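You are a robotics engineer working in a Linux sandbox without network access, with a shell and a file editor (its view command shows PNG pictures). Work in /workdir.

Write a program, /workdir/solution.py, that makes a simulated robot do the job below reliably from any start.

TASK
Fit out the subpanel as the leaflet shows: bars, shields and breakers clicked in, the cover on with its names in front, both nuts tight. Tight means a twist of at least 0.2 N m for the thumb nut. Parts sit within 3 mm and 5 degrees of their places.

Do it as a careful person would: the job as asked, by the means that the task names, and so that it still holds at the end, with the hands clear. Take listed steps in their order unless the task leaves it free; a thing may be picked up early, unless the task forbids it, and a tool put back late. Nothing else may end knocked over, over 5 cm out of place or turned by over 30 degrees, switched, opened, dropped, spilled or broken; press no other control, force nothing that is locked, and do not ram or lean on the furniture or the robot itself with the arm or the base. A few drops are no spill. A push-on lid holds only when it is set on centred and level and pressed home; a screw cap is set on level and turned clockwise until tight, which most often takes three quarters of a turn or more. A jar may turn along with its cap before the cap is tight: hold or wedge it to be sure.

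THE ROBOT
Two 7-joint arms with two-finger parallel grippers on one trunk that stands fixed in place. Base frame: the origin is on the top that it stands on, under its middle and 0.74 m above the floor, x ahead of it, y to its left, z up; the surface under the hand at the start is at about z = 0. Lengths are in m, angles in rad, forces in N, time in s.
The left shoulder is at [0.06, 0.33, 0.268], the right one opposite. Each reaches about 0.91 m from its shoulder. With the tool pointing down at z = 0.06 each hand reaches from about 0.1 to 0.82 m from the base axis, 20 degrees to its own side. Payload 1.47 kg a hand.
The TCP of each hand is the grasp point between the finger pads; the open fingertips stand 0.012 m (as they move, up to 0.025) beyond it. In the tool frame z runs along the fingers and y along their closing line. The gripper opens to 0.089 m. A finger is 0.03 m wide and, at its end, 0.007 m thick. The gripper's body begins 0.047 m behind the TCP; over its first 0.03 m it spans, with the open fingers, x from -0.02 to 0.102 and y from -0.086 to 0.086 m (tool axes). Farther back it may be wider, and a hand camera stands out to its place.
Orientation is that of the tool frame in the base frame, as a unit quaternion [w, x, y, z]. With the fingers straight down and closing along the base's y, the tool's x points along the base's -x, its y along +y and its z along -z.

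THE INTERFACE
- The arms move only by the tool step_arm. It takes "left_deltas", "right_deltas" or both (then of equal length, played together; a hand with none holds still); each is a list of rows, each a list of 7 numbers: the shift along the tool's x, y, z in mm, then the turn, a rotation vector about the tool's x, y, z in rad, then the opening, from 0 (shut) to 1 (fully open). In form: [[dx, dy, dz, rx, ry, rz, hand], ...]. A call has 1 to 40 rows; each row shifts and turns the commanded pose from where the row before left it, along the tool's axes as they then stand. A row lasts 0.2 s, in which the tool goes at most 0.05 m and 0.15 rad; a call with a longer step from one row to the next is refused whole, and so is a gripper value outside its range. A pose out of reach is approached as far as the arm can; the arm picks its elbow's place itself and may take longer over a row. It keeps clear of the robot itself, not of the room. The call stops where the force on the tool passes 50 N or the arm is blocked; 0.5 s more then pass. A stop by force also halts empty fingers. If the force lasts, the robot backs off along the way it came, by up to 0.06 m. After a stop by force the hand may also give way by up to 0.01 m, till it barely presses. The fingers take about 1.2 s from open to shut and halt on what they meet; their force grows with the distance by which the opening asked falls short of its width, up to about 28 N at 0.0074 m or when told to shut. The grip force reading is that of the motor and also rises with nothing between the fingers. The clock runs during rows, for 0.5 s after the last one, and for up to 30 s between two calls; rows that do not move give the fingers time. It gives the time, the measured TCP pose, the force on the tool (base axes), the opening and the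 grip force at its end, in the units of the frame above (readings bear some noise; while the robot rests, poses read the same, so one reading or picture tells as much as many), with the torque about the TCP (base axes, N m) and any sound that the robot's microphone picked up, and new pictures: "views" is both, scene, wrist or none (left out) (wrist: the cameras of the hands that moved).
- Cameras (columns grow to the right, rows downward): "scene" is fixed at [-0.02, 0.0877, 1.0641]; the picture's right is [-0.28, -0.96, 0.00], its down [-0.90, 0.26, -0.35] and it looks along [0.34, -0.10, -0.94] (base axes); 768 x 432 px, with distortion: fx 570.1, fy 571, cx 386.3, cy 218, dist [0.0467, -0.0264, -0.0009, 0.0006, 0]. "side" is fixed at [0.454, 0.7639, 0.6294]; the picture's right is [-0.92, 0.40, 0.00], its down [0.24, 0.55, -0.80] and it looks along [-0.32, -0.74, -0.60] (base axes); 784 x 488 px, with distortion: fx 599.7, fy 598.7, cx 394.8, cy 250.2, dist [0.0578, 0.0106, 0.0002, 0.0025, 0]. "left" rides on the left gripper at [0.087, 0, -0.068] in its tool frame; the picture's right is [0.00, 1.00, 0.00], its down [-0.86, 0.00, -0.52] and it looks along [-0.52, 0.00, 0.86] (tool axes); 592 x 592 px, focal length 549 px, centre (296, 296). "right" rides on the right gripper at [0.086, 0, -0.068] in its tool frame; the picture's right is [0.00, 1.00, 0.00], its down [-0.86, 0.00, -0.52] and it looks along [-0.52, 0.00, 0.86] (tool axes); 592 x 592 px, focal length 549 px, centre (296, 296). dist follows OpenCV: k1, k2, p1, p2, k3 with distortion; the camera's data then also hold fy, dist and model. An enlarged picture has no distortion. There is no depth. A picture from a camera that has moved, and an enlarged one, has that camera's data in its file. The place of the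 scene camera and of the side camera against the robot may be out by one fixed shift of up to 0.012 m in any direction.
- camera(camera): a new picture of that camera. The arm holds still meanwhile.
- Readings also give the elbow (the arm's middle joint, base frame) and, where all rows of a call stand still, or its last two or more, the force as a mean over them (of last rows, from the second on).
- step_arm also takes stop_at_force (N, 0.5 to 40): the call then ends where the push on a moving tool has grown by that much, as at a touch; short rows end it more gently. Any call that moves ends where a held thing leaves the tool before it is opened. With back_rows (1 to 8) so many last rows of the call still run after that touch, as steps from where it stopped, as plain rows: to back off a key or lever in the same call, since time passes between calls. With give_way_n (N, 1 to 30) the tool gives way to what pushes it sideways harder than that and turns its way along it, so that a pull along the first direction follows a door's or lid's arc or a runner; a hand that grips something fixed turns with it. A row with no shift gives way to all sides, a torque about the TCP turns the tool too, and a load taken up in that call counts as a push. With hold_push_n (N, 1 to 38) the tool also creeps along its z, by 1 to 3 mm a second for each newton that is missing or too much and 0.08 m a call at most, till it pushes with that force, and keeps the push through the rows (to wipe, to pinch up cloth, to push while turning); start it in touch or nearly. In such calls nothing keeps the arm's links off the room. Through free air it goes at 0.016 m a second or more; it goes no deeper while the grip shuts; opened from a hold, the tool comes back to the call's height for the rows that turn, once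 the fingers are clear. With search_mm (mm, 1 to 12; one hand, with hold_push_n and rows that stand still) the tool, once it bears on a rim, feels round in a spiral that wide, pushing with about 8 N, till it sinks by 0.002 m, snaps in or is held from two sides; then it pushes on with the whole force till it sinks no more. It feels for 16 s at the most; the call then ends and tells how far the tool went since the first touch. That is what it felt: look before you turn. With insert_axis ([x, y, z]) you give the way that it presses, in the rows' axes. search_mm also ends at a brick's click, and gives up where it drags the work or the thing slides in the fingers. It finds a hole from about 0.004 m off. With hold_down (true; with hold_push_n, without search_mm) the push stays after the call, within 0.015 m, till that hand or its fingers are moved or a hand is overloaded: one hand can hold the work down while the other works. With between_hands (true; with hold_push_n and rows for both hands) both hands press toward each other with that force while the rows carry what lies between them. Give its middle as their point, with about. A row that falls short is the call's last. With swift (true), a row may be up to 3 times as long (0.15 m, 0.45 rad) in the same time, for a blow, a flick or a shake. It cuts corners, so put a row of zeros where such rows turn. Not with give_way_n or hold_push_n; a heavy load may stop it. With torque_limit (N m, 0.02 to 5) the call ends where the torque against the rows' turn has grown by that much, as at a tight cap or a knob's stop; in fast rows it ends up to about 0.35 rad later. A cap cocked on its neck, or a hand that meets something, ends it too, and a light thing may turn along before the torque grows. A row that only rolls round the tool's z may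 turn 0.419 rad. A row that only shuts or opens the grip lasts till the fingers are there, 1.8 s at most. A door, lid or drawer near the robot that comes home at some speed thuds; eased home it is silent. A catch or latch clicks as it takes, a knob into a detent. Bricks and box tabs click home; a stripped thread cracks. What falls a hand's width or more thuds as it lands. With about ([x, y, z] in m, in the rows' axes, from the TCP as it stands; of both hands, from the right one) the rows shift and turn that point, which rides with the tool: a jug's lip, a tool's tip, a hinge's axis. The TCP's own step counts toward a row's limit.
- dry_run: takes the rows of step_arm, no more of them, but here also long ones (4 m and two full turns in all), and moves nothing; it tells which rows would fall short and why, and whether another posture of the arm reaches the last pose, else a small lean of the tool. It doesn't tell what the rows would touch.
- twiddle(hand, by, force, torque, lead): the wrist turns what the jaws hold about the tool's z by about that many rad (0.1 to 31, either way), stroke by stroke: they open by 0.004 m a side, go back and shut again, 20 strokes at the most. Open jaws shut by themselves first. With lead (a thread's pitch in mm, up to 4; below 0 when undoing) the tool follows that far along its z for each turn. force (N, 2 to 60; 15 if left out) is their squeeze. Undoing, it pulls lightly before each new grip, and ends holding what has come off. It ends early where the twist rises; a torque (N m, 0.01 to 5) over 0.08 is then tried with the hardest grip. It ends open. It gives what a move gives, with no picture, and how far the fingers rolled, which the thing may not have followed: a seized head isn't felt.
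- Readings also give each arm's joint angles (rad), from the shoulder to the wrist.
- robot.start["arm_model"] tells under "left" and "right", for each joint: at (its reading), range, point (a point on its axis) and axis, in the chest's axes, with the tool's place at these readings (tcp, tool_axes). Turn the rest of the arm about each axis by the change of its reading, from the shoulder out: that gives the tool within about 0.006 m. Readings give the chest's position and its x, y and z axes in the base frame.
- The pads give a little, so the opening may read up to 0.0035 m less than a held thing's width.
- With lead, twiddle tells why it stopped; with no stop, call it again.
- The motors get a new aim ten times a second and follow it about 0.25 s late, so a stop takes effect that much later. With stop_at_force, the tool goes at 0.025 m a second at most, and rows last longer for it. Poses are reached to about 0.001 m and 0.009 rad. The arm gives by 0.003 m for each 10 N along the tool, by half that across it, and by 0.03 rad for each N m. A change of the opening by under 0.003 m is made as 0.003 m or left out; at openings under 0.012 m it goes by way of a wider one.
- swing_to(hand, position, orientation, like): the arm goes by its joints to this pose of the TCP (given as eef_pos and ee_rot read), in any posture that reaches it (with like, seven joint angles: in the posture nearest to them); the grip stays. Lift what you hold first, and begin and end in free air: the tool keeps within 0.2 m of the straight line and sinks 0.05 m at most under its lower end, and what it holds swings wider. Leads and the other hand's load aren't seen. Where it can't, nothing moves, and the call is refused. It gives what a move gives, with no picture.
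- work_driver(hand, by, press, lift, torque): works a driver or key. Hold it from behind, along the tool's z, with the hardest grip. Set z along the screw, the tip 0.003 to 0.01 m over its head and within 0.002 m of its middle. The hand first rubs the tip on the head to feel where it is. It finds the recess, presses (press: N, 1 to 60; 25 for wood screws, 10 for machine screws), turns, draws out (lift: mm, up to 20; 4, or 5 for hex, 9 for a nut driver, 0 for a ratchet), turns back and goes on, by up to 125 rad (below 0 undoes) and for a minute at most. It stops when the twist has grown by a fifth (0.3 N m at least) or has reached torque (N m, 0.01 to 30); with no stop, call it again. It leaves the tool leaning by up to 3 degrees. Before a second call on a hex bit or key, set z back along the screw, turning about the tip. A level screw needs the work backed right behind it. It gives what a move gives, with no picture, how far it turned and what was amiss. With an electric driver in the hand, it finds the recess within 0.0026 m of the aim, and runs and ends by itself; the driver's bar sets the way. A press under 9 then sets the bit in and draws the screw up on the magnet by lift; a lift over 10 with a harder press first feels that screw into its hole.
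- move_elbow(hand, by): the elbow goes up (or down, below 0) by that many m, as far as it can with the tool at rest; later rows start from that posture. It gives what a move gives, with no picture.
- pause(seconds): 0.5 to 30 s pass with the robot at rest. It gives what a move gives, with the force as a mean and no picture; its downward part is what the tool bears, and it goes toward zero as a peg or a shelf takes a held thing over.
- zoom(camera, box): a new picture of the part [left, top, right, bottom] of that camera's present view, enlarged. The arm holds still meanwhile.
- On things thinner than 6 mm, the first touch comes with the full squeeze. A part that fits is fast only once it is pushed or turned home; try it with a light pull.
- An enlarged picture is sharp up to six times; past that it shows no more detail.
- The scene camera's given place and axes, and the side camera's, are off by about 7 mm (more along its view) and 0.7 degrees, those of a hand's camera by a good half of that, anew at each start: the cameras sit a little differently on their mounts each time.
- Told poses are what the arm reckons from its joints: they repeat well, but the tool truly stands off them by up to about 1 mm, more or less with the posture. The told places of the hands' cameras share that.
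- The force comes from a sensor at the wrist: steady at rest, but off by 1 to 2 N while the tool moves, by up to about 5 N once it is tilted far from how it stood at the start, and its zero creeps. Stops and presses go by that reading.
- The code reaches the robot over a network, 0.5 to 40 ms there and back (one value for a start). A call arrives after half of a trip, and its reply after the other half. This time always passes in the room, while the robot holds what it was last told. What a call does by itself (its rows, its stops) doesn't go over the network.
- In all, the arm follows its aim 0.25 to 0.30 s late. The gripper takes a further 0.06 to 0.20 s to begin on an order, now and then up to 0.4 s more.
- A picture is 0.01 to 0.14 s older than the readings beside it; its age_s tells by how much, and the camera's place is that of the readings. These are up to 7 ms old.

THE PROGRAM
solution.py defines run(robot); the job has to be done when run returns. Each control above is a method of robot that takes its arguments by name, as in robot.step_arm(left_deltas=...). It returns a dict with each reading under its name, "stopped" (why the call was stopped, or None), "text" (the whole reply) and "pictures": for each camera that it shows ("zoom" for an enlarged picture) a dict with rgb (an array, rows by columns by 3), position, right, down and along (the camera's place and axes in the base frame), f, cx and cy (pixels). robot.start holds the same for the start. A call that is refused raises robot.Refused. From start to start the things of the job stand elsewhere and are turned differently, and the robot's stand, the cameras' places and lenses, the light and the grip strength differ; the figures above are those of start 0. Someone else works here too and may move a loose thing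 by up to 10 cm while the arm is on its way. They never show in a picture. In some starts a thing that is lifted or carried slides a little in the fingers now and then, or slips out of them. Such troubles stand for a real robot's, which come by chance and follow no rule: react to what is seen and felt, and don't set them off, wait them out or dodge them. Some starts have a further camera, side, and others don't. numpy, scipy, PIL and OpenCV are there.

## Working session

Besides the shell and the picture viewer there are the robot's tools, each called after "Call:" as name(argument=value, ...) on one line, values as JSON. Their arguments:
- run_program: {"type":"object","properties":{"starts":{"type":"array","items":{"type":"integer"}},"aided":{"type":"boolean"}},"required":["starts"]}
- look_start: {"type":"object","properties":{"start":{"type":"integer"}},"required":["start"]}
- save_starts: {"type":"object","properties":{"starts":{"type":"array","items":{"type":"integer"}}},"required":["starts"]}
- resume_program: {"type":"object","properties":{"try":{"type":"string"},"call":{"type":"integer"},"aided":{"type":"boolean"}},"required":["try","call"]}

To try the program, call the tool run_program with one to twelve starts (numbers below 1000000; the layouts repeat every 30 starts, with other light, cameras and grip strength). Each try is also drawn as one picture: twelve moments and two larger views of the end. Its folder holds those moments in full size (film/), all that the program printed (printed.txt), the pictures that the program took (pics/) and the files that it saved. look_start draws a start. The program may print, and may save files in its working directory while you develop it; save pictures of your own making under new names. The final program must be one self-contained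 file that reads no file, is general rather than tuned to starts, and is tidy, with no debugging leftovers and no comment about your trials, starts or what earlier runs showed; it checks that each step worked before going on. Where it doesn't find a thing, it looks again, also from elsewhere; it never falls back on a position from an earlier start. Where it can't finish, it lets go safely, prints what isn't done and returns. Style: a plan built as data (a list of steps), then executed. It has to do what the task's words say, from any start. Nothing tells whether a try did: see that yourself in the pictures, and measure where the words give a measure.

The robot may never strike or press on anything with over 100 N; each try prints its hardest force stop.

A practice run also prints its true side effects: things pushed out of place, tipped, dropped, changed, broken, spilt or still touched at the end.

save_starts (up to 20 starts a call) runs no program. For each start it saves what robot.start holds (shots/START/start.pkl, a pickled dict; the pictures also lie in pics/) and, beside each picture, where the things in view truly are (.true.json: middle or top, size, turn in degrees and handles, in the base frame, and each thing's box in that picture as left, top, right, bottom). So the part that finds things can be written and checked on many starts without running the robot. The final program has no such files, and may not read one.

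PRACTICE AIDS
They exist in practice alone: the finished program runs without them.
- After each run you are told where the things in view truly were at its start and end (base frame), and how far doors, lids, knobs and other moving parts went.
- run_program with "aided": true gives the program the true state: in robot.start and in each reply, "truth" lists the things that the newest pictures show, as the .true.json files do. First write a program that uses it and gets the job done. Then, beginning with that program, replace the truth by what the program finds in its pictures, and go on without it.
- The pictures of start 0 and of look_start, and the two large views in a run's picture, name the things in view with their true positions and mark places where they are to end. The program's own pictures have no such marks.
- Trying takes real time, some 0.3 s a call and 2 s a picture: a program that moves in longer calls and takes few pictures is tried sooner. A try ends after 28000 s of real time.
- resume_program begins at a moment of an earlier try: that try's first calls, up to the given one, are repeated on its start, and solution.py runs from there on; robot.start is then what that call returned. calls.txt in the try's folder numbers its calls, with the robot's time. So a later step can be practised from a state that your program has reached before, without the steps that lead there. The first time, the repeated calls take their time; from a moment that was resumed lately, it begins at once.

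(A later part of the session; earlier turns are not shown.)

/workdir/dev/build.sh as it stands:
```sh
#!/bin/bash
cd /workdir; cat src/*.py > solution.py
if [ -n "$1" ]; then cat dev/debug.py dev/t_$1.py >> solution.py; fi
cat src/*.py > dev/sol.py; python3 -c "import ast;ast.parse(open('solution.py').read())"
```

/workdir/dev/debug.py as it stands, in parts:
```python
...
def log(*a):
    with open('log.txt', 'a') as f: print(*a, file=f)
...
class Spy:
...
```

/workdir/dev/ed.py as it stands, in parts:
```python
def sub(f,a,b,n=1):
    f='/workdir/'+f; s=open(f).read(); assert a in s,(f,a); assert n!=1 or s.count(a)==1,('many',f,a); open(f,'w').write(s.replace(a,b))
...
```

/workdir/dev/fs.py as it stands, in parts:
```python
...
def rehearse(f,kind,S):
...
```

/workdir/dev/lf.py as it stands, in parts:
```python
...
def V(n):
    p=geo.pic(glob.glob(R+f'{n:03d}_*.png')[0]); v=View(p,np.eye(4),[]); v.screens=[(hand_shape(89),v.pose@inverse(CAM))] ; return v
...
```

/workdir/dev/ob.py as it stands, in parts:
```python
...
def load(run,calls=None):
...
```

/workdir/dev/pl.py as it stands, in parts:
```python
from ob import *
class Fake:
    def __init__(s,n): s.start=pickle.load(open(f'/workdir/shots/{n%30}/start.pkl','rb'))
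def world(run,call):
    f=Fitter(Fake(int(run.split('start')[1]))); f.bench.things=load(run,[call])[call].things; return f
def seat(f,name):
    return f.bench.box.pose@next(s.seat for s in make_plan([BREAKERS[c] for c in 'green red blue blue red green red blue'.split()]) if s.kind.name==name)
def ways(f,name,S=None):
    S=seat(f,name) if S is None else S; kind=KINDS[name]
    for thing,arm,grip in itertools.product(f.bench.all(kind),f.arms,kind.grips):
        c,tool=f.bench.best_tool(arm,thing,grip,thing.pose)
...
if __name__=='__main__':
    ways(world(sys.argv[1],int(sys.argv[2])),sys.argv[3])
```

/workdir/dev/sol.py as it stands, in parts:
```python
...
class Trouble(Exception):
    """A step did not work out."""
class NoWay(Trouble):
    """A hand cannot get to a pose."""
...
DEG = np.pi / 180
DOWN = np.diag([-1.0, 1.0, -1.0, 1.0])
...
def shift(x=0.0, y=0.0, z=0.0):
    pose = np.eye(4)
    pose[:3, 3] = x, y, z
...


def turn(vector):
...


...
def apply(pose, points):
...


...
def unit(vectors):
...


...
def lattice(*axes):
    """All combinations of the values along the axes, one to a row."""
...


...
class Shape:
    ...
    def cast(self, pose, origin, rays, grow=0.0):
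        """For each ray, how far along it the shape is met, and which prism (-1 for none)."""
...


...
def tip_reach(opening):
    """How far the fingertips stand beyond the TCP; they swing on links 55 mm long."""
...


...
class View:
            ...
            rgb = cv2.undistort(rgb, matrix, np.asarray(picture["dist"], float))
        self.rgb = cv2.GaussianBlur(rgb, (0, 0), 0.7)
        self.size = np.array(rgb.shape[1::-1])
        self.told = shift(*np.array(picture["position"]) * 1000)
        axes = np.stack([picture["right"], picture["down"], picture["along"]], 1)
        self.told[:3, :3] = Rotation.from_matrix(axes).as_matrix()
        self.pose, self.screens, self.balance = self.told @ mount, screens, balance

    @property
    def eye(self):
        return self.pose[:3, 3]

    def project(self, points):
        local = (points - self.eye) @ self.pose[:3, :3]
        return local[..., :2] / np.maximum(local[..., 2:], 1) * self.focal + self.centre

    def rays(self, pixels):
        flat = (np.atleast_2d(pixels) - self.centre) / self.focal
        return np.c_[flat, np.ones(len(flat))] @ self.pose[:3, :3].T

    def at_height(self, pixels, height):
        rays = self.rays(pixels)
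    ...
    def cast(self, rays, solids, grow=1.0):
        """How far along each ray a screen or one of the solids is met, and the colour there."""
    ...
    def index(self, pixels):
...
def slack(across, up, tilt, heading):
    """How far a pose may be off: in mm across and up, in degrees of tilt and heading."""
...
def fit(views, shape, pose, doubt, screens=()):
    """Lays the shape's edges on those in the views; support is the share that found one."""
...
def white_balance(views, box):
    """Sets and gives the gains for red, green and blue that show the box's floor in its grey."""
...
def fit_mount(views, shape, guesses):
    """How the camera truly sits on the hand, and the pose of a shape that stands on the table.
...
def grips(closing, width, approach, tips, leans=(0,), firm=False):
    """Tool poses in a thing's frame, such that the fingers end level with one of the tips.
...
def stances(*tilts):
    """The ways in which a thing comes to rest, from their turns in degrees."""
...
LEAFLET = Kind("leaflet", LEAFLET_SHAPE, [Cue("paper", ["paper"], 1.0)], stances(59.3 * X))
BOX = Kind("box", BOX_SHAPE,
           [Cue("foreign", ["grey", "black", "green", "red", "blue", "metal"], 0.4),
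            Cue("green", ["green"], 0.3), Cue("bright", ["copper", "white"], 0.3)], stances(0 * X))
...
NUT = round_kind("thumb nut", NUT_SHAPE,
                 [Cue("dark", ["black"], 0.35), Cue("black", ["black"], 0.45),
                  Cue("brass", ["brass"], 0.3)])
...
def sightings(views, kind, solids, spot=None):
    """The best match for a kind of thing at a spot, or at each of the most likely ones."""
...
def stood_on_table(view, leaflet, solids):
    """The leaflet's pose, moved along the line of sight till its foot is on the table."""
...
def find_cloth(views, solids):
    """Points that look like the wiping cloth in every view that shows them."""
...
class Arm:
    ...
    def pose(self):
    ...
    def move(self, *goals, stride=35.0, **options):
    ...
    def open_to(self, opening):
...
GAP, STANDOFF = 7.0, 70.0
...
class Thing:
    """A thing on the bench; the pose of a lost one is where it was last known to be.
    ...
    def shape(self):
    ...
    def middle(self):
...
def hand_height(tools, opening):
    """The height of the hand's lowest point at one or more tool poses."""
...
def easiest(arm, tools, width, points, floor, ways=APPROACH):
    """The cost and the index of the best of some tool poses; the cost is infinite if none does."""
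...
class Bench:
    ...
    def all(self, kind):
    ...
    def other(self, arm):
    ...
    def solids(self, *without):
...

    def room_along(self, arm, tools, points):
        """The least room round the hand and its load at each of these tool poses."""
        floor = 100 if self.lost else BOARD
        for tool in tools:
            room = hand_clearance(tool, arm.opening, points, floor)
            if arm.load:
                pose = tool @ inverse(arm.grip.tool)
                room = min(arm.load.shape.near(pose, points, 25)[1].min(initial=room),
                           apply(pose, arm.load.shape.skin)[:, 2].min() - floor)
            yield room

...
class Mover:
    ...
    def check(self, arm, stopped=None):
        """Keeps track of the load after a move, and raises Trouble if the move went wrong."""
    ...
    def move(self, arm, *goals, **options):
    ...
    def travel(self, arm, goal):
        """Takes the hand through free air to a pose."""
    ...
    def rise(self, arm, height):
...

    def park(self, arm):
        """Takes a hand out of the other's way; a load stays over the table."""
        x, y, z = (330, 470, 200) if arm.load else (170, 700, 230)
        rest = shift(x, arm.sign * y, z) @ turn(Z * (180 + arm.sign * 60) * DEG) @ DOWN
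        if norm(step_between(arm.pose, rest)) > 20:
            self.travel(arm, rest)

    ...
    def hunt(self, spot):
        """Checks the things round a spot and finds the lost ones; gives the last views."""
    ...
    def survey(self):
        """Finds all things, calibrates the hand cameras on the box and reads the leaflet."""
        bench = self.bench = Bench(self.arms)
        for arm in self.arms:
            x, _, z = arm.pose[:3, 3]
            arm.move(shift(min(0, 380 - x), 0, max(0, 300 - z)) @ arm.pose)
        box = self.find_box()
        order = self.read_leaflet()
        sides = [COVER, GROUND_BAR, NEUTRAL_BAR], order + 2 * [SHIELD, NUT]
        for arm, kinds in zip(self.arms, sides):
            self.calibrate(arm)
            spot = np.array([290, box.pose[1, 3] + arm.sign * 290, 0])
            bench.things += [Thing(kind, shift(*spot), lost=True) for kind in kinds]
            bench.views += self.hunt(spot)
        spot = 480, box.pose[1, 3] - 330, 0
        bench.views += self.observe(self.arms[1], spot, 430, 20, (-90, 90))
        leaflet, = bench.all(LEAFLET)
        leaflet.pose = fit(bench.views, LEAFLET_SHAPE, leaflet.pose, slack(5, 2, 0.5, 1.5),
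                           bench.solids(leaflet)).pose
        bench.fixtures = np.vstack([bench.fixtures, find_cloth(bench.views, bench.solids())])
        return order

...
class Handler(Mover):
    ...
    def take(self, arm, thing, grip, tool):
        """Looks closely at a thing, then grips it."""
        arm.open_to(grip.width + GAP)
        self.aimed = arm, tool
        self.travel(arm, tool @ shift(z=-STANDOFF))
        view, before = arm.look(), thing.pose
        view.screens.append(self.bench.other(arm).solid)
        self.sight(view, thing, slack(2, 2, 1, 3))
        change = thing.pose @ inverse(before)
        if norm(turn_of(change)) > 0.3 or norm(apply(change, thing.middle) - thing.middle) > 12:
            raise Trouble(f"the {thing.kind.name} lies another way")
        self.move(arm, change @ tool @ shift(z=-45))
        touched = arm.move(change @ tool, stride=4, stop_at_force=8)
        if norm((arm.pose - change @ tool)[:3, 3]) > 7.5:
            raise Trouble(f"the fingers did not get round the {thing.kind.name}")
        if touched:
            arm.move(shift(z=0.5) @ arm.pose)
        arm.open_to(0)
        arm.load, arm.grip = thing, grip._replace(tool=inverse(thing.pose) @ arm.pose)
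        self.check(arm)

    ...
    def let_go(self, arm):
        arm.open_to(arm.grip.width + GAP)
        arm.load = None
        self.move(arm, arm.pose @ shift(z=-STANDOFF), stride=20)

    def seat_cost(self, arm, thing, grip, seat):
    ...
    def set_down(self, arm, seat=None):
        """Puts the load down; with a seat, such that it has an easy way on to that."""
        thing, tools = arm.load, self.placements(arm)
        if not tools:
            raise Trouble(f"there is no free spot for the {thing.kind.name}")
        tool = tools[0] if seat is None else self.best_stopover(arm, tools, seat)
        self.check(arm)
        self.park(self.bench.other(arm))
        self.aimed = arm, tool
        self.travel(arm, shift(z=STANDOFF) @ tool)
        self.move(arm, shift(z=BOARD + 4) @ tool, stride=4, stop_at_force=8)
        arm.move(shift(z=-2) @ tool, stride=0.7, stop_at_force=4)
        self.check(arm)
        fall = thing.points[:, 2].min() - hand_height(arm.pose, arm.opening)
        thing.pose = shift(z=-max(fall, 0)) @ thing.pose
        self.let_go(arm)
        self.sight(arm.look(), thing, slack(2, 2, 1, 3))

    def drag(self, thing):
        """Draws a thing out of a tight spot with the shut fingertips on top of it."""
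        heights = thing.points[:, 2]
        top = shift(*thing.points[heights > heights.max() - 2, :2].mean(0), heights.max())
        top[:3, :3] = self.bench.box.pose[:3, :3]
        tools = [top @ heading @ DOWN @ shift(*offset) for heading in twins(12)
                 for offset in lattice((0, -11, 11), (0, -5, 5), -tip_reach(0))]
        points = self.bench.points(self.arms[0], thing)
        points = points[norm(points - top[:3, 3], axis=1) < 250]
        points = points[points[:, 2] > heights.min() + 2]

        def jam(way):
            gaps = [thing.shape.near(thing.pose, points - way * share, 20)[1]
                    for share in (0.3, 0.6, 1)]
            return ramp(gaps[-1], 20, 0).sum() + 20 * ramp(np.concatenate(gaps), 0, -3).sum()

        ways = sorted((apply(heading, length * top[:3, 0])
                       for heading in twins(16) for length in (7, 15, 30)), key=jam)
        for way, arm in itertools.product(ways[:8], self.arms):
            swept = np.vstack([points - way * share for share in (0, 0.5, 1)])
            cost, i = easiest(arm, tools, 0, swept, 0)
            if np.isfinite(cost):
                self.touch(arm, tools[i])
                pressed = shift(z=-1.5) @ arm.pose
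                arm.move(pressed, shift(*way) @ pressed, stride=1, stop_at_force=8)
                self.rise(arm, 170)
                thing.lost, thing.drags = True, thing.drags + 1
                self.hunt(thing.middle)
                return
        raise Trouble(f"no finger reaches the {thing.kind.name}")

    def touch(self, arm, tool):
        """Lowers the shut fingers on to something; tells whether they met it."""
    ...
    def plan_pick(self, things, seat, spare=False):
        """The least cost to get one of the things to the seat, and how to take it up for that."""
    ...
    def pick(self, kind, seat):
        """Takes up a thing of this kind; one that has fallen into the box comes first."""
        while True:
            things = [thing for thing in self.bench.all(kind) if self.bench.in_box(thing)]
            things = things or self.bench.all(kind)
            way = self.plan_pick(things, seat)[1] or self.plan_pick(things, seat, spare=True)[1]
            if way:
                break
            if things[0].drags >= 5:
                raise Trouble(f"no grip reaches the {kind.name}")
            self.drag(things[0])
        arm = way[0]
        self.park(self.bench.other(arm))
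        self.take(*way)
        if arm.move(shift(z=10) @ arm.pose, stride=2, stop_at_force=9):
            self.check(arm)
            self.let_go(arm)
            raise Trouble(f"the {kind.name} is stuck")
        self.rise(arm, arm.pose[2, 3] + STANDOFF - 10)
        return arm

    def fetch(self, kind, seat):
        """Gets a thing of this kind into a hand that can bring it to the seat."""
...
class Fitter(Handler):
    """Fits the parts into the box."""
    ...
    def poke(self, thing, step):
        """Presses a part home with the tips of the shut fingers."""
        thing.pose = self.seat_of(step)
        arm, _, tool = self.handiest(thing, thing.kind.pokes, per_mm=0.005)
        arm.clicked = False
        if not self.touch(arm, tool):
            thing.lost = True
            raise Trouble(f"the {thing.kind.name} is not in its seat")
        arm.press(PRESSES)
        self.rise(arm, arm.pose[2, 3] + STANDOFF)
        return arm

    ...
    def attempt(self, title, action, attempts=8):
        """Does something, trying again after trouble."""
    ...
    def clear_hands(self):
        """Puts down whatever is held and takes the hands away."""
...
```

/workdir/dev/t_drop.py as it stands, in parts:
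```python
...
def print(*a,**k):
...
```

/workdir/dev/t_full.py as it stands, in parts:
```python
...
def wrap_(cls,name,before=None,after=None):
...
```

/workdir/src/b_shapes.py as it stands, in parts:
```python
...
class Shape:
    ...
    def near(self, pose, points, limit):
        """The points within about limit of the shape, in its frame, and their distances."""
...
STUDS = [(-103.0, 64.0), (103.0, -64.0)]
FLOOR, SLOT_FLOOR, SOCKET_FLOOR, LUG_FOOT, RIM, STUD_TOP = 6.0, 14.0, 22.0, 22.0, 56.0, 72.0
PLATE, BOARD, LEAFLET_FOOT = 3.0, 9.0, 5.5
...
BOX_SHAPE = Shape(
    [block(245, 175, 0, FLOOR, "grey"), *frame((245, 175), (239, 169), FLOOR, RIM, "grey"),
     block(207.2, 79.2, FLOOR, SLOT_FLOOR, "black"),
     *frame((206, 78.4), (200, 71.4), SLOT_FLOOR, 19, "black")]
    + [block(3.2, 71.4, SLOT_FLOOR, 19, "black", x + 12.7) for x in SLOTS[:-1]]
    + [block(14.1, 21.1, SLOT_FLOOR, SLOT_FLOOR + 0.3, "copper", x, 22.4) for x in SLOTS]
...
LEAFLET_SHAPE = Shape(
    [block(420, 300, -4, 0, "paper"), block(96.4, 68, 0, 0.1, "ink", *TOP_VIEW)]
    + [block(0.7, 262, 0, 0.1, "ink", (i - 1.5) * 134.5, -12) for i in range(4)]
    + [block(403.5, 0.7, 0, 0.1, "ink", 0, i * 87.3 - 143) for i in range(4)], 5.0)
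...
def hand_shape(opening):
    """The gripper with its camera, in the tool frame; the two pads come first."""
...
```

```bash
cd /workdir/dev; cat > lf5.py <<'E'
from lf import *
from fs import rehearse
box,leaf,cl=pickle.load(open('/tmp/lf.pkl','rb'))
S=[(BOX_SHAPE,box)]
p=stood_on_table(V(16),leaf,S)
views=[V(n) for n in (20,23,27,30,34,38,46,49,53,56,60,64,68,73)]
r=fit(views,LEAFLET_SHAPE,p,slack(5,2,0.5,1.5),S); p=r.pose
print(apply(p,[(210,-150,0),(-210,-150,0)]).round(),r.support)
def make():
    f=Fitter(Fake(264330)); b=f.bench; b.things=[Thing(BOX,box),Thing(LEAFLET,p)]; b.fixtures=np.vstack([b.fixtures,cl]); b.views=views[-4:]; return f
def one(a):
    kind,st,(x,y)=a; kind=KINDS[kind]; f=make()
    q=shift(x,y)@turn(Z*x)@kind.stances[st]; q=shift(z=-apply(q,kind.shape.skin)[:,2].min())@q
    t=Thing(kind,q); f.bench.things.append(t); t0=time.time(); gap=LEAFLET_SHAPE.near(p,t.points,90)[1].min()
    res=rehearse(f,kind,seat(f,kind.name))
    if res[-1]=='NOGRIP':
        f.touch=lambda *a:(_ for _ in ()).throw(NoWay('drag ok'))
        try: f.drag(t)
        except Trouble as e: res.append(str(e))
    print(kind.name,st,x,y,f'gap {gap:.0f}',*res,f'{time.time()-t0:.0f}s',flush=True)
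if __name__=='__main__':
    from multiprocessing import Pool
    c=apply(p,(210,-150,0))[:2].round()
    spots=[(507,-196),tuple(c+(0,-14)),tuple(c+(30,-14)),tuple(c+(-14,0)),tuple(c+(-12,40)),tuple(c+(-6,120)),tuple(c+(0,230)),tuple(c+(8,350))]
    with Pool(2) as P: P.map(one,[(k,s,xy) for xy in spots for k,s in (('thumb nut',0),('thumb nut',2),('lug shield',1))],1)
E
python3 lf5.py
```

```text
[[ 488. -191.   17.]
 [ 511.  228.   17.]] 0.5402744721951876
thumb nut 2 507 -196 gap 5 NOGRIP no finger reaches the thumb nut 4s
thumb nut 0 507 -196 gap 3 NOGRIP no finger reaches the thumb nut 4s
thumb nut 0 488.0 -205.0 gap 1 r12 ok 1s
lug shield 1 507 -196 gap -2 NOGRIP no finger reaches the lug shield 5s
thumb nut 2 488.0 -205.0 gap 3 r150 (360,-440 t90) l30 ok 7s
thumb nut 0 518.0 -205.0 gap 12 NOGRIP no finger reaches the thumb nut 4s
thumb nut 2 518.0 -205.0 gap 15 NOGRIP no finger reaches the thumb nut 3s
lug shield 1 518.0 -205.0 gap 15 NOGRIP no finger reaches the lug shield 5s
thumb nut 0 474.0 -191.0 gap 1 l12 ok 1s
lug shield 1 488.0 -205.0 gap 2 l90 (440,-120 t90) l60 (180,-120 t0) l0 ok 19s
thumb nut 2 474.0 -191.0 gap 4 l150 (180,-120 t90) r90 (320,-440 t90) r30 ok 21s
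lug shield 1 474.0 -191.0 gap -1 l90 (440,-120 t90) l60 (180,-120 t0) l0 ok 20s
thumb nut 0 476.0 -151.0 gap 1 l0 ok 3s
lug shield 1 476.0 -151.0 gap 10 l60 (180,-120 t0) l0 ok 7s
thumb nut 0 482.0 -71.0 gap 1 NOGRIP drag ok 3s
thumb nut 2 482.0 -71.0 gap 3 NOGRIP drag ok 3s
lug shield 1 482.0 -71.0 gap 8 l90 (380,-100 t90) l60 (180,-120 t0) l0 ok 22s
thumb nut 2 476.0 -151.0 gap 4 l180 (180,-120 t180) l150 (180,-120 t90) r90 (320,-440 t90) r30 ok 38s
thumb nut 0 488.0 39.0 gap 1 r0 ok 4s
lug shield 1 488.0 39.0 gap 6 NOGRIP drag ok 6s
thumb nut 0 496.0 159.0 gap 0 r0 ok 3s
thumb nut 2 488.0 39.0 gap 3 r180 (320,-480 t180) r150 (320,-480 t90) l30 ok 26s
thumb nut 2 496.0 159.0 gap 3 r180 (320,-480 t180) r150 (320,-480 t90) l30 ok 26s
lug shield 1 496.0 159.0 gap 2 r90 (320,-460 t90) r60 (320,-460 t0) r0 ok 22s
```

```bash
cd /workdir/dev; cat > lf6.py <<'E'
from lf import *
box,leaf,cl=pickle.load(open('/tmp/lf.pkl','rb'))
S=[(BOX_SHAPE,box)]
p=stood_on_table(V(16),leaf,S); views=[]
for cal,rest in (((20,23,27,30),(34,38)),((46,49,53,56),(60,64,68,73))):
    vs=[V(n) for n in cal]; bal=white_balance(vs,box)
    m,b=fit_mount(vs,BOX_SHAPE,[next(sightings([v],BOX,[],box[:3,3]+30*Z)).pose for v in vs]); print(fmt(m),fmt(b))
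    for n in rest: v=V(n); v.pose=v.told@m; v.balance=bal; vs.append(v)
    views+=vs
r=fit(views,LEAFLET_SHAPE,p,slack(5,2,0.5,1.5),S); print(apply(r.pose,[(210,-150,0),(-210,-150,0)]).round().ravel(),r.support)
r=fit(views,LEAFLET_SHAPE,p,slack(6,6,0.7,1.5),S); print(apply(r.pose,[(210,-150,0),(-210,-150,0)]).round().ravel(),r.support)
g=shift(z=LEAFLET_FOOT-apply(p,LEAFLET_SHAPE.low*Y)[2])@p
r=fit(views,LEAFLET_SHAPE,g,slack(6,2,0.7,1.5),S); print(apply(r.pose,[(210,-150,0),(-210,-150,0)]).round().ravel(),r.support)
cl=find_cloth(views,S+[(LEAFLET_SHAPE,r.pose)]); print(cl.min(0),cl.max(0))
pickle.dump((box,r.pose,cl,views[-4:]),open('/tmp/lf6.pkl','wb'))
E
python3 lf6.py
```

```text
[ 1.7 -2.6 12.2] r[-0.11  0.11 -0.25] [326.8  19.6   0.1] r[-0.03 -0.03 12.92]
[-0.8  2.4 -0.5] r[ 0.49 -0.17  0.21] [325.9  21.3   0.7] r[ 0.   -0.04 12.93]
[ 485. -183.   12.  504.  236.   15.] 0.5145431520454813
[ 491. -184.    7.  514.  235.    5.] 0.8013933668277348
[ 491. -184.    6.  514.  235.    5.] 0.8083537663626963
[ 490. -480.   10.] [680. 340. 120.]
```

```bash
cd /workdir/dev; python3 - <<'E'
s=open('lf5.py').read()
a=s.index("box,leaf,cl="); b=s.index("def make")
s=s[:a]+"box,p,cl,views=pickle.load(open('/tmp/lf6.pkl','rb'))\n"+s[b:]
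a=s.index("    spots="); b=s.index("    with Pool")
s=s[:a]+"    spots=[(507,-196),(507,-192),(520,-200),(540,-205),(540,-230),(500,-250)]\n"+s[b:]
open('lf5.py','w').write(s)
E
python3 lf5.py
```

```text
thumb nut 2 507 -196 gap 1 NOGRIP drag ok 2s
thumb nut 0 507 -196 gap 1 NOGRIP drag ok 2s
thumb nut 0 507 -192 gap -2 r24 ok 1s
lug shield 1 507 -196 gap -2 r90 (320,-480 t90) r60 (320,-480 t0) r0 ok 26s
thumb nut 2 507 -192 gap -0 r150 (320,-480 t180) r150 (320,-480 t90) l30 ok 25s
thumb nut 0 520 -200 gap 8 NOGRIP no finger reaches the thumb nut 4s
thumb nut 2 520 -200 gap 9 NOGRIP no finger reaches the thumb nut 4s
lug shield 1 507 -192 gap -2 r90 (320,-480 t90) r60 (320,-480 t0) r0 ok 23s
thumb nut 0 540 -205 gap 23 r36 (340,-260 t0) r0 ok 9s
lug shield 1 520 -200 gap 5 r90 (320,-480 t90) r60 (320,-480 t0) r0 ok 24s
thumb nut 2 540 -205 gap 26 r150 (340,-260 t90) l30 ok 9s
thumb nut 0 540 -230 gap 32 r12 ok 1s
lug shield 1 540 -205 gap 24 l90 (380,-100 t90) l60 (340,-240 t0) l0 ok 25s
thumb nut 2 540 -230 gap 33 l150 (180,-120 t90) r90 (340,-260 t90) r30 ok 22s
thumb nut 0 500 -250 gap 52 r0 ok 1s
lug shield 1 540 -230 gap 40 l90 (380,-100 t90) l60 (340,-240 t0) l0 ok 24s
thumb nut 2 500 -250 gap 52 l150 (180,-120 t90) r90 (340,-260 t90) r30 ok 22s
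lug shield 1 500 -250 gap 44 r90 (320,-480 t90) r60 (320,-480 t0) r0 ok 18s
```

```bash
cd /workdir/dev; python3 - <<'E'
from ed import *
F='src/f_skills.py'
sub(F,'leaflet.pose, slack(5, 2, 0.5, 1.5),','leaflet.pose, slack(7, 7, 0.7, 1.5),')
sub(F,'''        tools = [top @ heading @ DOWN @ shift(*offset) for heading in twins(12)
                 for offset in lattice((0, -11, 11), (0, -5, 5), -tip_reach(0))]
''','''        flat = [shift(*offset) for offset in lattice((0, -11, 11), (0, -5, 5))]
        on_corner = [shift(x) @ turn(Y * lean * DEG) @ shift(15 * np.sign(lean))
                     for x, lean in lattice((0, -6, 6), (20, -20, 35, -35, 50, -50))]
''')
sub(F,'''        for way, arm in itertools.product(ways[:8], self.arms):
            swept =''','''        for tips, way, arm in itertools.product((flat, on_corner), ways[:8], self.arms):
            tools = [top @ heading @ DOWN @ tip @ shift(z=-tip_reach(0))
                     for heading in twins(12) for tip in tips]
            swept =''')
sub(F,'''stride=1, stop_at_force=8)
                self.rise(arm, 170)
''','''stride=1, stop_at_force=8)
                self.back_off(arm)
                self.rise(arm, 170)
''')
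sub(F,'''        raise Trouble(f"no finger reaches''','''        thing.lost = True
        raise Trouble(f"no finger reaches''')
sub(F,'''        self.travel(arm, shift(z=STANDOFF) @ tool)
        return (arm.move(shift(z=5) @ tool, stride=4, stop_at_force=6)
''','''        self.travel(arm, tool @ shift(z=-STANDOFF))
        return (arm.move(tool @ shift(z=-5), stride=4, stop_at_force=6)
''')
sub(F,'''        arm.load = None
        self.move(arm, arm.pose @ shift(z=-STANDOFF), stride=20)
''','''        arm.load = None
        self.back_off(arm)
''')
sub(F,'''    def park(self, arm):''','''    def back_off(self, arm):
        self.move(arm, arm.pose @ shift(z=-STANDOFF), stride=20)

    def park(self, arm):''')
sub(F,'''        if arm.move(shift(z=10) @ arm.pose, stride=2, stop_at_force=9):
            self.check(arm)
            self.let_go(arm)
            raise Trouble(f"the {kind.name} is stuck")
        self.rise(arm, arm.pose[2, 3] + STANDOFF - 10)
        return arm
''','''        self.lift(arm)
        return arm

    def lift(self, arm):
        """Lifts the load straight up, or back along the fingers from under the leaflet."""
        start, name = arm.pose, arm.load.kind.name
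        way = -start[:3, 2] if self.bench.under_leaflet(arm) else Z
        if arm.move(shift(*10 * way) @ start, stride=2, stop_at_force=9):
            self.check(arm)
            self.let_go(arm)
            raise Trouble(f"the {name} is stuck")
        self.check(arm, arm.move(shift(*STANDOFF * way) @ start, stride=20))
''')
sub('src/e_bench.py','''    def room_along(self''','''    def under_leaflet(self, arm):
        """Whether the leaning leaflet overhangs a hand or its load."""
        hand, tool = arm.solid
        points, zenith = np.vstack([arm.load.points, apply(tool, hand.skin)]), 1e5 * Z
        reach = LEAFLET_SHAPE.cast(self.leaflet.pose, zenith, points - zenith, 1.5)[0]
        return reach.min() < 1

    def room_along(self''')
sub('src/e_bench.py','''    @property
    def lost(self):''','''    @property
    def leaflet(self):
        return self.all(LEAFLET)[0]

    @property
    def lost(self):''')
sub(F,'''        leaflet, = bench.all(LEAFLET)
        leaflet.pose = fit(bench.views, LEAFLET_SHAPE, leaflet.pose, slack(7, 7, 0.7, 1.5),
                           bench.solids(leaflet)).pose
''','''        bench.leaflet.pose = fit(bench.views, LEAFLET_SHAPE, bench.leaflet.pose,
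                                 slack(7, 7, 0.7, 1.5), bench.solids(bench.leaflet)).pose
''')
E
./build.sh; cp candidate1.py ../solution.py
python3 - <<'E'
from sol import *
for lean in (35,-35):
    t=DOWN@turn(Y*lean*DEG)@shift(15*np.sign(lean))@shift(z=-tip_reach(0)); print(lean,hand_height(t,0))
E
cat > lf7.py <<'E'
from lf5 import *
def one(a):
    kind,st,(x,y)=a; kind=KINDS[kind]; f=make()
    q=shift(x,y)@turn(Z*x)@kind.stances[st]; q=shift(z=-apply(q,kind.shape.skin)[:,2].min())@q
    t=Thing(kind,q); f.bench.things.append(t); t0=time.time(); S=seat(f,kind.name)
    if LEAFLET_SHAPE.near(p,t.points,200)[1].min()<-1: return '  x '
    if f.plan_pick([t],S)[1]: return '  G '
    if f.plan_pick([t],S,True)[1]: return '  g '
    f.touch=lambda arm,tool:(_ for _ in ()).throw(NoWay(f' d{np.arccos(-tool[2,2]*.99999)/DEG:02.0f}'))
    try: f.drag(t)
    except NoWay as e: return str(e)
    except Trouble: return f'-{time.time()-t0:2.0f}s'
if __name__=='__main__':
    from multiprocessing import Pool
    ys=(-180,-188,-196,-204,-215,-260,-275)
    print('   ',*ys)
    with Pool(2) as P:
        for x in (495,507,520,535,555): print(x,*P.map(one,[('thumb nut',0,(x,y)) for y in ys],1),flush=True)
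E
python3 lf7.py
```

```text
35 -0.5735764363510469
-35 -0.5735764363510469
    -180 -188 -196 -204 -215 -260 -275
495   x    x    x    G    G    G    G 
507   x    x   d00   G    G    G    G 
520 - 7s - 6s  d50  d50   G    G    G 
535 - 7s - 6s  d50   G    G    g   d50
555 - 6s - 6s  d50  d50  d50  d50 - 6s
```

```bash
cd /workdir/dev; cat > t_leaf.py <<'E'
def run(robot):
    f=Fitter(Spy(robot))
    try:
        f.survey(); b=f.bench; S=b.box.pose@shift(*STUDS[0],RIM+PLATE)
        L=b.leaflet.pose; corner=apply(L,(210,-150,0))*(1,1,0); out=L[:3,0]; back=unit(L[:3,1]*(1,1,0)); log('corner',apply(L,(210,-150,0)))
        keep=b.all(NUT)[0]; other=b.all(NUT)[1]; other.kind=other.kind._replace(name='spare')
        for dx,dy in ((17,13),(32,11),(48,12)):
            log('== trial',dx,dy)
            arm=f.attempt('get',lambda:f.fetch(NUT,S)); nut=arm.load
            spot=corner+dx*back+50*out
            tools=np.array([shift(*spot)@h for h in twins(24)])@arm.grip.tool
            c,i=easiest(arm,tools,arm.grip.width,b.points(arm,nut),0); log('place cost',c)
            if np.isinf(c): continue
            f.park(b.other(arm)); f.travel(arm,tools[i]@shift(z=-STANDOFF)); arm.move(shift(z=4)@tools[i],stride=4,stop_at_force=6); arm.move(shift(z=-2)@tools[i],stride=.7,stop_at_force=4); f.check(arm); f.let_go(arm); f.rise(arm,170)
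            arm=f.arms[1]; top=shift(*nut.middle[:2],16); way=(dy-50)*out
            tools=[top@h@DOWN@turn(Y*l*DEG)@shift(15*np.sign(l),0,-tip_reach(0)) for h in twins(24) for l in (50,-50)]
            P=b.points(arm,nut); c,i=easiest(arm,tools,0,np.vstack([P,P-way]),0); log('push cost',c)
            if np.isfinite(c):
                f.touch(arm,tools[i]); p=shift(z=-1.5)@arm.pose; arm.move(p,shift(*way)@p,stride=1,stop_at_force=8); f.back_off(arm); f.rise(arm,170)
            log('wanted',corner+dx*back+dy*out)
            nut.lost=True; f.hunt(b.box.middle)
        f.attempt('get',lambda:f.fetch(NUT,S))
    except Exception: log(_tb.format_exc())
    f.clear_hands()
E
./build.sh leaf; cat lg.sh
```

```text
#!/bin/bash
# events of a run
for d in /workdir/runs/$1*; do echo "##### $d"; sed -n '/^survey/,$p' $d/log.txt | grep -E "${2:-DROP|!!|seen|lost|missing|Error|  File}" | sed 's/ the commanded.*//; s/the force on the tool changed by as much as was asked/touch/; s/  */ /g; s/breaker/br/g' | cut -c1-${3:-150}; done
```

Call:
run_program(starts=[264330,23,26], aided=true)

```text
start 264330: the program ran to its end; ended at 309 s after 141 calls; force stops 0; side effects: none; picture: runs/040_start264330/film.png
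truly, at the start (base frame, m): subpanel box middle [0.326, 0.021, 0.036], turned 13.0 degrees; panel cover middle [0.345, 0.278, 0.037], turned -93.0 degrees; neutral bar middle [0.187, 0.237, 0.015], turned 97.0 degrees; ground bar middle [0.204, 0.342, 0.02], turned -93.0 degrees; lug shield middle [0.198, -0.187, 0.019], turned -90.0 degrees; lug shield middle [0.198, -0.247, 0.019], turned -90.0 degrees; thirty amp breaker middle [0.393, -0.245, 0.039], turned -90.0 degrees; twenty amp breaker middle [0.281, -0.307, 0.039], turned -90.0 degrees; fifteen amp breaker middle [0.382, -0.373, 0.021], turned 101.0 degrees; fifteen amp breaker middle [0.28, -0.183, 0.039], turned -90.0 degrees; twenty amp breaker middle [0.38, -0.172, 0.021], turned 76.0 degrees; thirty amp breaker middle [0.28, -0.245, 0.039], turned -90.0 degrees; twenty amp breaker middle [0.394, -0.307, 0.039], turned -90.0 degrees; fifteen amp breaker middle [0.281, -0.369, 0.039], turned -90.0 degrees; thumb nut middle [0.199, -0.307, 0.017], turned -90.0 degrees; thumb nut middle [0.199, -0.367, 0.017], turned -90.0 degrees
truly, at the end (base frame, m): subpanel box middle [0.326, 0.021, 0.036], turned 13.0 degrees; panel cover middle [0.345, 0.278, 0.037], turned -93.0 degrees; neutral bar middle [0.187, 0.237, 0.015], turned 97.0 degrees; ground bar middle [0.204, 0.342, 0.02], turned -93.0 degrees; lug shield middle [0.198, -0.187, 0.019], turned -90.0 degrees; lug shield middle [0.198, -0.247, 0.019], turned -90.0 degrees; thirty amp breaker middle [0.393, -0.245, 0.039], turned -90.0 degrees; twenty amp breaker middle [0.281, -0.307, 0.039], turned -90.0 degrees; fifteen amp breaker middle [0.382, -0.373, 0.021], turned 101.0 degrees; fifteen amp breaker middle [0.28, -0.183, 0.039],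 turned -90.0 degrees; twenty amp breaker middle [0.38, -0.172, 0.021], turned 76.0 degrees; thirty amp breaker middle [0.28, -0.245, 0.039], turned -90.0 degrees; twenty amp breaker middle [0.394, -0.307, 0.039], turned -90.0 degrees; fifteen amp breaker middle [0.281, -0.369, 0.039], turned -90.0 degrees; thumb nut middle [0.199, -0.307, 0.017], turned -90.0 degrees; thumb nut middle [0.379, -0.54, 0.008], turned -12.0 degrees

start 23: the program ran to its end; ended at 299 s after 140 calls; force stops 0; side effects: none; picture: runs/040_start23/film.png
truly, at the start (base frame, m): subpanel box middle [0.315, 0.02, 0.036], turned -83.0 degrees; panel cover middle [0.356, 0.308, 0.037], turned -87.0 degrees; neutral bar middle [0.195, 0.252, 0.015], turned 47.0 degrees; ground bar middle [0.208, 0.355, 0.02], turned -87.0 degrees; lug shield middle [0.212, -0.207, 0.019], turned -86.0 degrees; lug shield middle [0.216, -0.267, 0.019], turned -86.0 degrees; thirty amp breaker middle [0.411, -0.253, 0.039], turned -86.0 degrees; twenty amp breaker middle [0.302, -0.322, 0.039], turned -86.0 degrees; fifteen amp breaker middle [0.419, -0.377, 0.039], turned -86.0 degrees; fifteen amp breaker middle [0.294, -0.199, 0.039], turned -86.0 degrees; twenty amp breaker middle [0.406, -0.191, 0.039], turned -86.0 degrees; thirty amp breaker middle [0.298, -0.261, 0.039], turned -86.0 degrees; twenty amp breaker middle [0.415, -0.315, 0.039], turned -86.0 degrees; fifteen amp breaker middle [0.306, -0.384, 0.039], turned -86.0 degrees; thumb nut middle [0.22, -0.327, 0.017], turned -86.0 degrees; thumb nut middle [0.226, -0.404, 0.017], turned 5.0 degrees
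truly, at the end (base frame, m): subpanel box middle [0.315, 0.02, 0.036], turned -83.0 degrees; panel cover middle [0.356, 0.308, 0.037], turned -87.0 degrees; neutral bar middle [0.195, 0.252, 0.015], turned 47.0 degrees; ground bar middle [0.208, 0.355, 0.02], turned -87.0 degrees; lug shield middle [0.212, -0.207, 0.019], turned -86.0 degrees; lug shield middle [0.216, -0.267, 0.019], turned -86.0 degrees; thirty amp breaker middle [0.411, -0.253, 0.039], turned -86.0 degrees; twenty amp breaker middle [0.302, -0.322, 0.039], turned -86.0 degrees; fifteen amp breaker middle [0.419, -0.377, 0.039], turned -86.0 degrees; fifteen amp breaker middle [0.294, -0.199, 0.039], turned -86.0 degrees; twenty amp breaker middle [0.406, -0.191, 0.039], turned -86.0 degrees; thirty amp breaker middle [0.298, -0.261, 0.039], turned -86.0 degrees; twenty amp breaker middle [0.415, -0.315, 0.039], turned -86.0 degrees; fifteen amp breaker middle [0.306, -0.384, 0.039], turned -86.0 degrees; thumb nut middle [0.22, -0.327, 0.017], turned -86.0 degrees; thumb nut middle [0.399, -0.52, 0.008], turned 60.0 degrees

start 26: the program ran to its end; ended at 336 s after 158 calls; force stops 0; side effects: none; picture: runs/040_start26/film.png
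truly, at the start (base frame, m): subpanel box middle [0.355, 0.018, 0.036], turned 74.0 degrees; panel cover middle [0.362, 0.303, 0.037], turned -90.0 degrees; neutral bar middle [0.217, 0.248, 0.02], turned -90.0 degrees; ground bar middle [0.233, 0.369, 0.015], turned -129.0 degrees; lug shield middle [0.197, -0.235, 0.019], turned -84.0 degrees; lug shield middle [0.204, -0.295, 0.019], turned -84.0 degrees; thirty amp breaker middle [0.39, -0.257, 0.021], turned -81.0 degrees; twenty amp breaker middle [0.292, -0.346, 0.039], turned -84.0 degrees; fifteen amp breaker middle [0.412, -0.395, 0.039], turned -84.0 degrees; fifteen amp breaker middle [0.279, -0.223, 0.039], turned -84.0 degrees; twenty amp breaker middle [0.391, -0.21, 0.039], turned -84.0 degrees; thirty amp breaker middle [0.285, -0.284, 0.039], turned -84.0 degrees; twenty amp breaker middle [0.405, -0.334, 0.039], turned -84.0 degrees; fifteen amp breaker middle [0.299, -0.408, 0.039], turned -84.0 degrees; thumb nut middle [0.198, -0.341, 0.017], turned 158.0 degrees; thumb nut middle [0.214, -0.398, 0.017], turned -4.0 degrees
truly, at the end (base frame, m): subpanel box middle [0.355, 0.018, 0.036], turned 74.0 degrees; panel cover middle [0.362, 0.303, 0.037], turned -90.0 degrees; neutral bar middle [0.217, 0.248, 0.02], turned -90.0 degrees; ground bar middle [0.233, 0.369, 0.015], turned -129.0 degrees; lug shield middle [0.197, -0.235, 0.019], turned -84.0 degrees; lug shield middle [0.204, -0.295, 0.019], turned -84.0 degrees; thirty amp breaker middle [0.39, -0.257, 0.021], turned -81.0 degrees; twenty amp breaker middle [0.292, -0.346, 0.039], turned -84.0 degrees; fifteen amp breaker middle [0.412, -0.395, 0.039], turned -84.0 degrees; fifteen amp breaker middle [0.279, -0.223, 0.039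], turned -84.0 degrees; twenty amp breaker middle [0.391, -0.21, 0.039], turned -84.0 degrees; thirty amp breaker middle [0.285, -0.284, 0.039], turned -84.0 degrees; twenty amp breaker middle [0.405, -0.333, 0.039], turned -84.0 degrees; fifteen amp breaker middle [0.299, -0.408, 0.039], turned -84.0 degrees; thumb nut middle [0.198, -0.341, 0.017], turned 158.0 degrees; thumb nut middle [0.36, -0.54, 0.008], turned 104.0 degrees
```

```bash
cd /workdir/dev; ./lg.sh 040 "corner|==|cost|wanted|take|!!|found|lost|missing|Error|  File|touch" 170 | sed 's/ M\[.*{/ {/'
```

```text
##### /workdir/runs/040_start23
##### /workdir/runs/040_start26
##### /workdir/runs/040_start264330
```

```bash
cd /workdir; cp dev/candidate1.py solution.py; ls runs | tail -7; for d in runs/040*; do echo "## $d"; sed -n '/^corner/,$p' $d/log.txt | grep -E "corner|==|cost|wanted|take|!!|found|lost|missing|Error|  File|touch" | sed 's/ M\[.*{/ {/; s/  */ /g' | cut -c1-150; tail -12 $d/log.txt | cut -c1-150 | head -3; done
```

```text
038_start264330
038_start500012
038_start731405
038_start90412
040_start23
040_start26
040_start264330
## runs/040_start23
corner [ 492.07 -198.56 4.99]
== trial 17 13
place cost 1.0651670751322624
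 #72 step_ r t150.9 p[ 504.4 -246.9 31.2] F[-0.1, -0.4, 0.4] {'stopped': 'stopped in row 8 (right hand): touch'}
push cost inf
wanted [ 509.27 -211.3 0. ]
== trial 32 11
place cost inf
== trial 48 12
place cost inf
 #135 step_ r t292.8 p[ 400.1 -521.1 31.8] F[-0.1, -0.4, 0.2] {'stopped': 'stopped in row 19 (right hand): touch'}
== trial 48 12
place cost inf
  #131 step_ r t276.5 p[ 512.2 -247.   169.7] F[-0.1, -0.6, -0.1] M[0.07, -0.03, 0.0] o26.6/28.1 q[ 0.24  0.04 -0.07  2.17  0.01  0.93 -1.52]  
## runs/040_start26
corner [ 499.09 -196.07 4.57]
== trial 17 13
place cost 2.3542471767580424
 #83 step_ r t172.9 p[ 506.8 -247.9 32.9] F[-0.3, -0.3, 0.5] {'stopped': 'stopped in row 8 (right hand): touch'}
push cost inf
wanted [ 515.54 -209.86 -0.05]
== trial 32 11
place cost inf
== trial 48 12
place cost inf
 #153 step_ r t329.5 p[ 359.9 -540. 31.2] F[0.3, -0.1, 0.0] {'stopped': 'stopped in row 23 (right hand): touch'}
== trial 48 12
place cost inf
  #149 step_ r t311.2 p[ 514.4 -244.9  169. ] F[0.0, 0.1, -0.3] M[-0.01, 0.01, 0.01] o26.9/28.3 q[ 0.09  0.05  0.1   2.16 -0.01  0.94 -1.26]  
## runs/040_start264330
corner [ 491.64 -184.64 5.68]
== trial 17 13
place cost 1.7995188205633694
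 #73 step_ r t156.5 p[ 500.2 -234.4 34.2] F[-0.3, -0.5, 0.7] {'stopped': 'stopped in row 9 (right hand): touch'}
push cost inf
wanted [ 507.96 -198.52 -0.02]
== trial 32 11
place cost inf
== trial 48 12
place cost inf
 #136 step_ r t301.5 p[ 380.3 -540.7 30.2] F[0.0, -0.3, 0.5] {'stopped': 'stopped in row 19 (right hand): touch'}
== trial 48 12
place cost inf
  #132 step_ r t283.6 p[ 508.  -234.3  170. ] F[0.2, -0.2, -0.2] M[0.02, 0.02, 0.0] o25.7/28.3 q[ 0.17  0.03  0.04  2.18  0.01  0.93 -1.28]  
```

```bash
cd /workdir/dev; cat > t_leaf.py <<'E'
def shove_plan(f,nut,corner,out,back,dx,dy,far):
    arm=f.arms[1]; tools=[]; A=np.eye(4); A[:3,:3]=np.stack([unit(out*(1,1,0)),np.cross(Z,unit(out*(1,1,0))),Z],1)
    for l,m,h in itertools.product((0,10,20,30,40),(0,15,30),twins(4)[1::2]):
        t=A@turn(Y*l*DEG)@turn(X*m*DEG)@h@DOWN; t=shift(z=3-hand_height(t,0))@t
        P=apply(t,hand_shape(0).skin); P=P[(P[:,2]<16)&(P[:,2]>5)]
        tools.append(shift(*(corner+(dx-(P@back).mean())*back+(dy+13-(P@out).min())*out))@t)
    way=(far-dy+5)*out; P=f.bench.points(arm,nut); c,i=easiest(arm,tools,0,np.vstack([P,P-way]),0)
    return c,shift(*way)@tools[i],tools[i]
def place_plan(f,arm,nut,corner,out,back,dx):
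    for far in (35,45,55,65):
        tools=np.array([shift(*(corner+dx*back+far*out))@h for h in twins(24)])@arm.grip.tool
        c,i=easiest(arm,tools,arm.grip.width,f.bench.points(arm,nut),-3)
        if np.isfinite(c): break
    return c,far,tools[i]
def run(robot):
    f=Fitter(Spy(robot))
    try:
        f.survey(); b=f.bench; S=b.box.pose@shift(*STUDS[0],RIM+PLATE)
        L=b.leaflet.pose; corner=apply(L,(210,-150,0))*(1,1,0); out=L[:3,0]; back=unit(L[:3,1]*(1,1,0)); log('corner',apply(L,(210,-150,0)))
        other=b.all(NUT)[1]; other.kind=other.kind._replace(name='spare')
        for dx,dy in ((17,14),(30,13),(42,13)):
            log('== trial',dx,dy)
            arm=f.attempt('get',lambda:f.fetch(NUT,S)); nut=arm.load
            c,far,tool=place_plan(f,arm,nut,corner,out,back,dx); log('place cost',c,far)
            if np.isinf(c): continue
            f.park(b.other(arm)); f.travel(arm,tool@shift(z=-STANDOFF)); arm.move(shift(z=4)@tool,stride=4,stop_at_force=6); arm.move(shift(z=-2)@tool,stride=.7,stop_at_force=4); f.check(arm); f.let_go(arm); f.rise(arm,170)
            arm=f.arms[1]; c,t0,t1=shove_plan(f,nut,corner,out,back,dx,dy,far); log('push cost',c)
            if np.isfinite(c):
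                f.park(f.arms[0]); arm.open_to(0); f.travel(arm,t0@shift(z=-STANDOFF)); arm.move(t0,t1,stride=3,stop_at_force=4); f.back_off(arm); f.rise(arm,170)
            log('wanted',corner+dx*back+dy*out)
            nut.lost=True; f.hunt(b.box.middle)
        f.attempt('get',lambda:f.fetch(NUT,S))
    except Exception: log(_tb.format_exc())
    f.clear_hands()
E
cat > lf8.py <<'E'
from lf5 import *
exec(open('t_leaf.py').read())
f=make(); L=p; corner=apply(L,(210,-150,0))*(1,1,0); out=L[:3,0]; back=unit(L[:3,1]*(1,1,0)); nut=Thing(NUT,shift()); arm=f.arms[1]
for dx,dy in ((17,14),(30,13),(42,13)):
  for g in NUT.grips[:7:2]:
    arm.grip=g; c,far,t=place_plan(f,arm,nut,corner,out,back,dx); print(dx,g.tool[:3,2],round(c,1),far,round(shove_plan(f,nut,corner,out,back,dx,dy,far)[0],1))
E
python3 lf8.py; tail -5 debug.py; head -3 t_full.py
```

```text
17 [ 0.  0. -1.] 0.9 35 1.0
17 [ 0.21  0.   -0.98] 0.5 35 1.0
17 [ 0.41  0.   -0.91] 0.9 35 1.0
17 [ 0.59  0.   -0.81] 1.6 35 1.0
30 [ 0.  0. -1.] 0.9 55 1.7
30 [ 0.21  0.   -0.98] 0.5 35 1.7
30 [ 0.41  0.   -0.91] 0.8 35 1.7
30 [ 0.59  0.   -0.81] 2.2 35 1.7
42 [ 0.  0. -1.] inf 65 inf
42 [ 0.21  0.   -0.98] 0.8 35 1.7
42 [ 0.41  0.   -0.91] 4.3 35 1.7
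42 [ 0.59  0.   -0.81] 2.5 35 1.7
                log(f"  #{s.n} {name[:5]} {side[0]} t{r['time_s']} p{(np.array(r[side+'_eef_pos'])*1000).round(1)} F{r[side+'_force']} M{r[side+'_torque']} o{r[side+'_opening']*1000:.1f}/{r[side+'_finger_force']} q{np.array(r[side+'_joint angles'])}", opt or '', extra or '')
            else: log(f'  #{s.n} {name}', opt or '', extra or '')
            for p in r.get('pictures', {}).values(): p['call'] = s.n
            return r
        return call
NAMES={'subpanel box':'box','panel cover':'cover','lug shield':'lug shield','thumb nut':'thumb nut','neutral bar':'neutral bar','ground bar':'ground bar','fifteen amp breaker':'15 A breaker','twenty amp breaker':'20 A breaker','thirty amp breaker':'30 A breaker'}
OBS=[]; _W=[]
_print=print
```

```bash
cd /workdir/dev; cat t_full.py t_leaf.py > t_leaf2.py; cat >> t_leaf2.py <<'E'
wrap_(Handler,'drag',lambda s,t:log('  drag',t.middle.round()))
wrap_(Bench,'under_leaflet',after=lambda s,r,x,t,a:log('  under',r))
E
./build.sh leaf2
```

```text
(no output)
```

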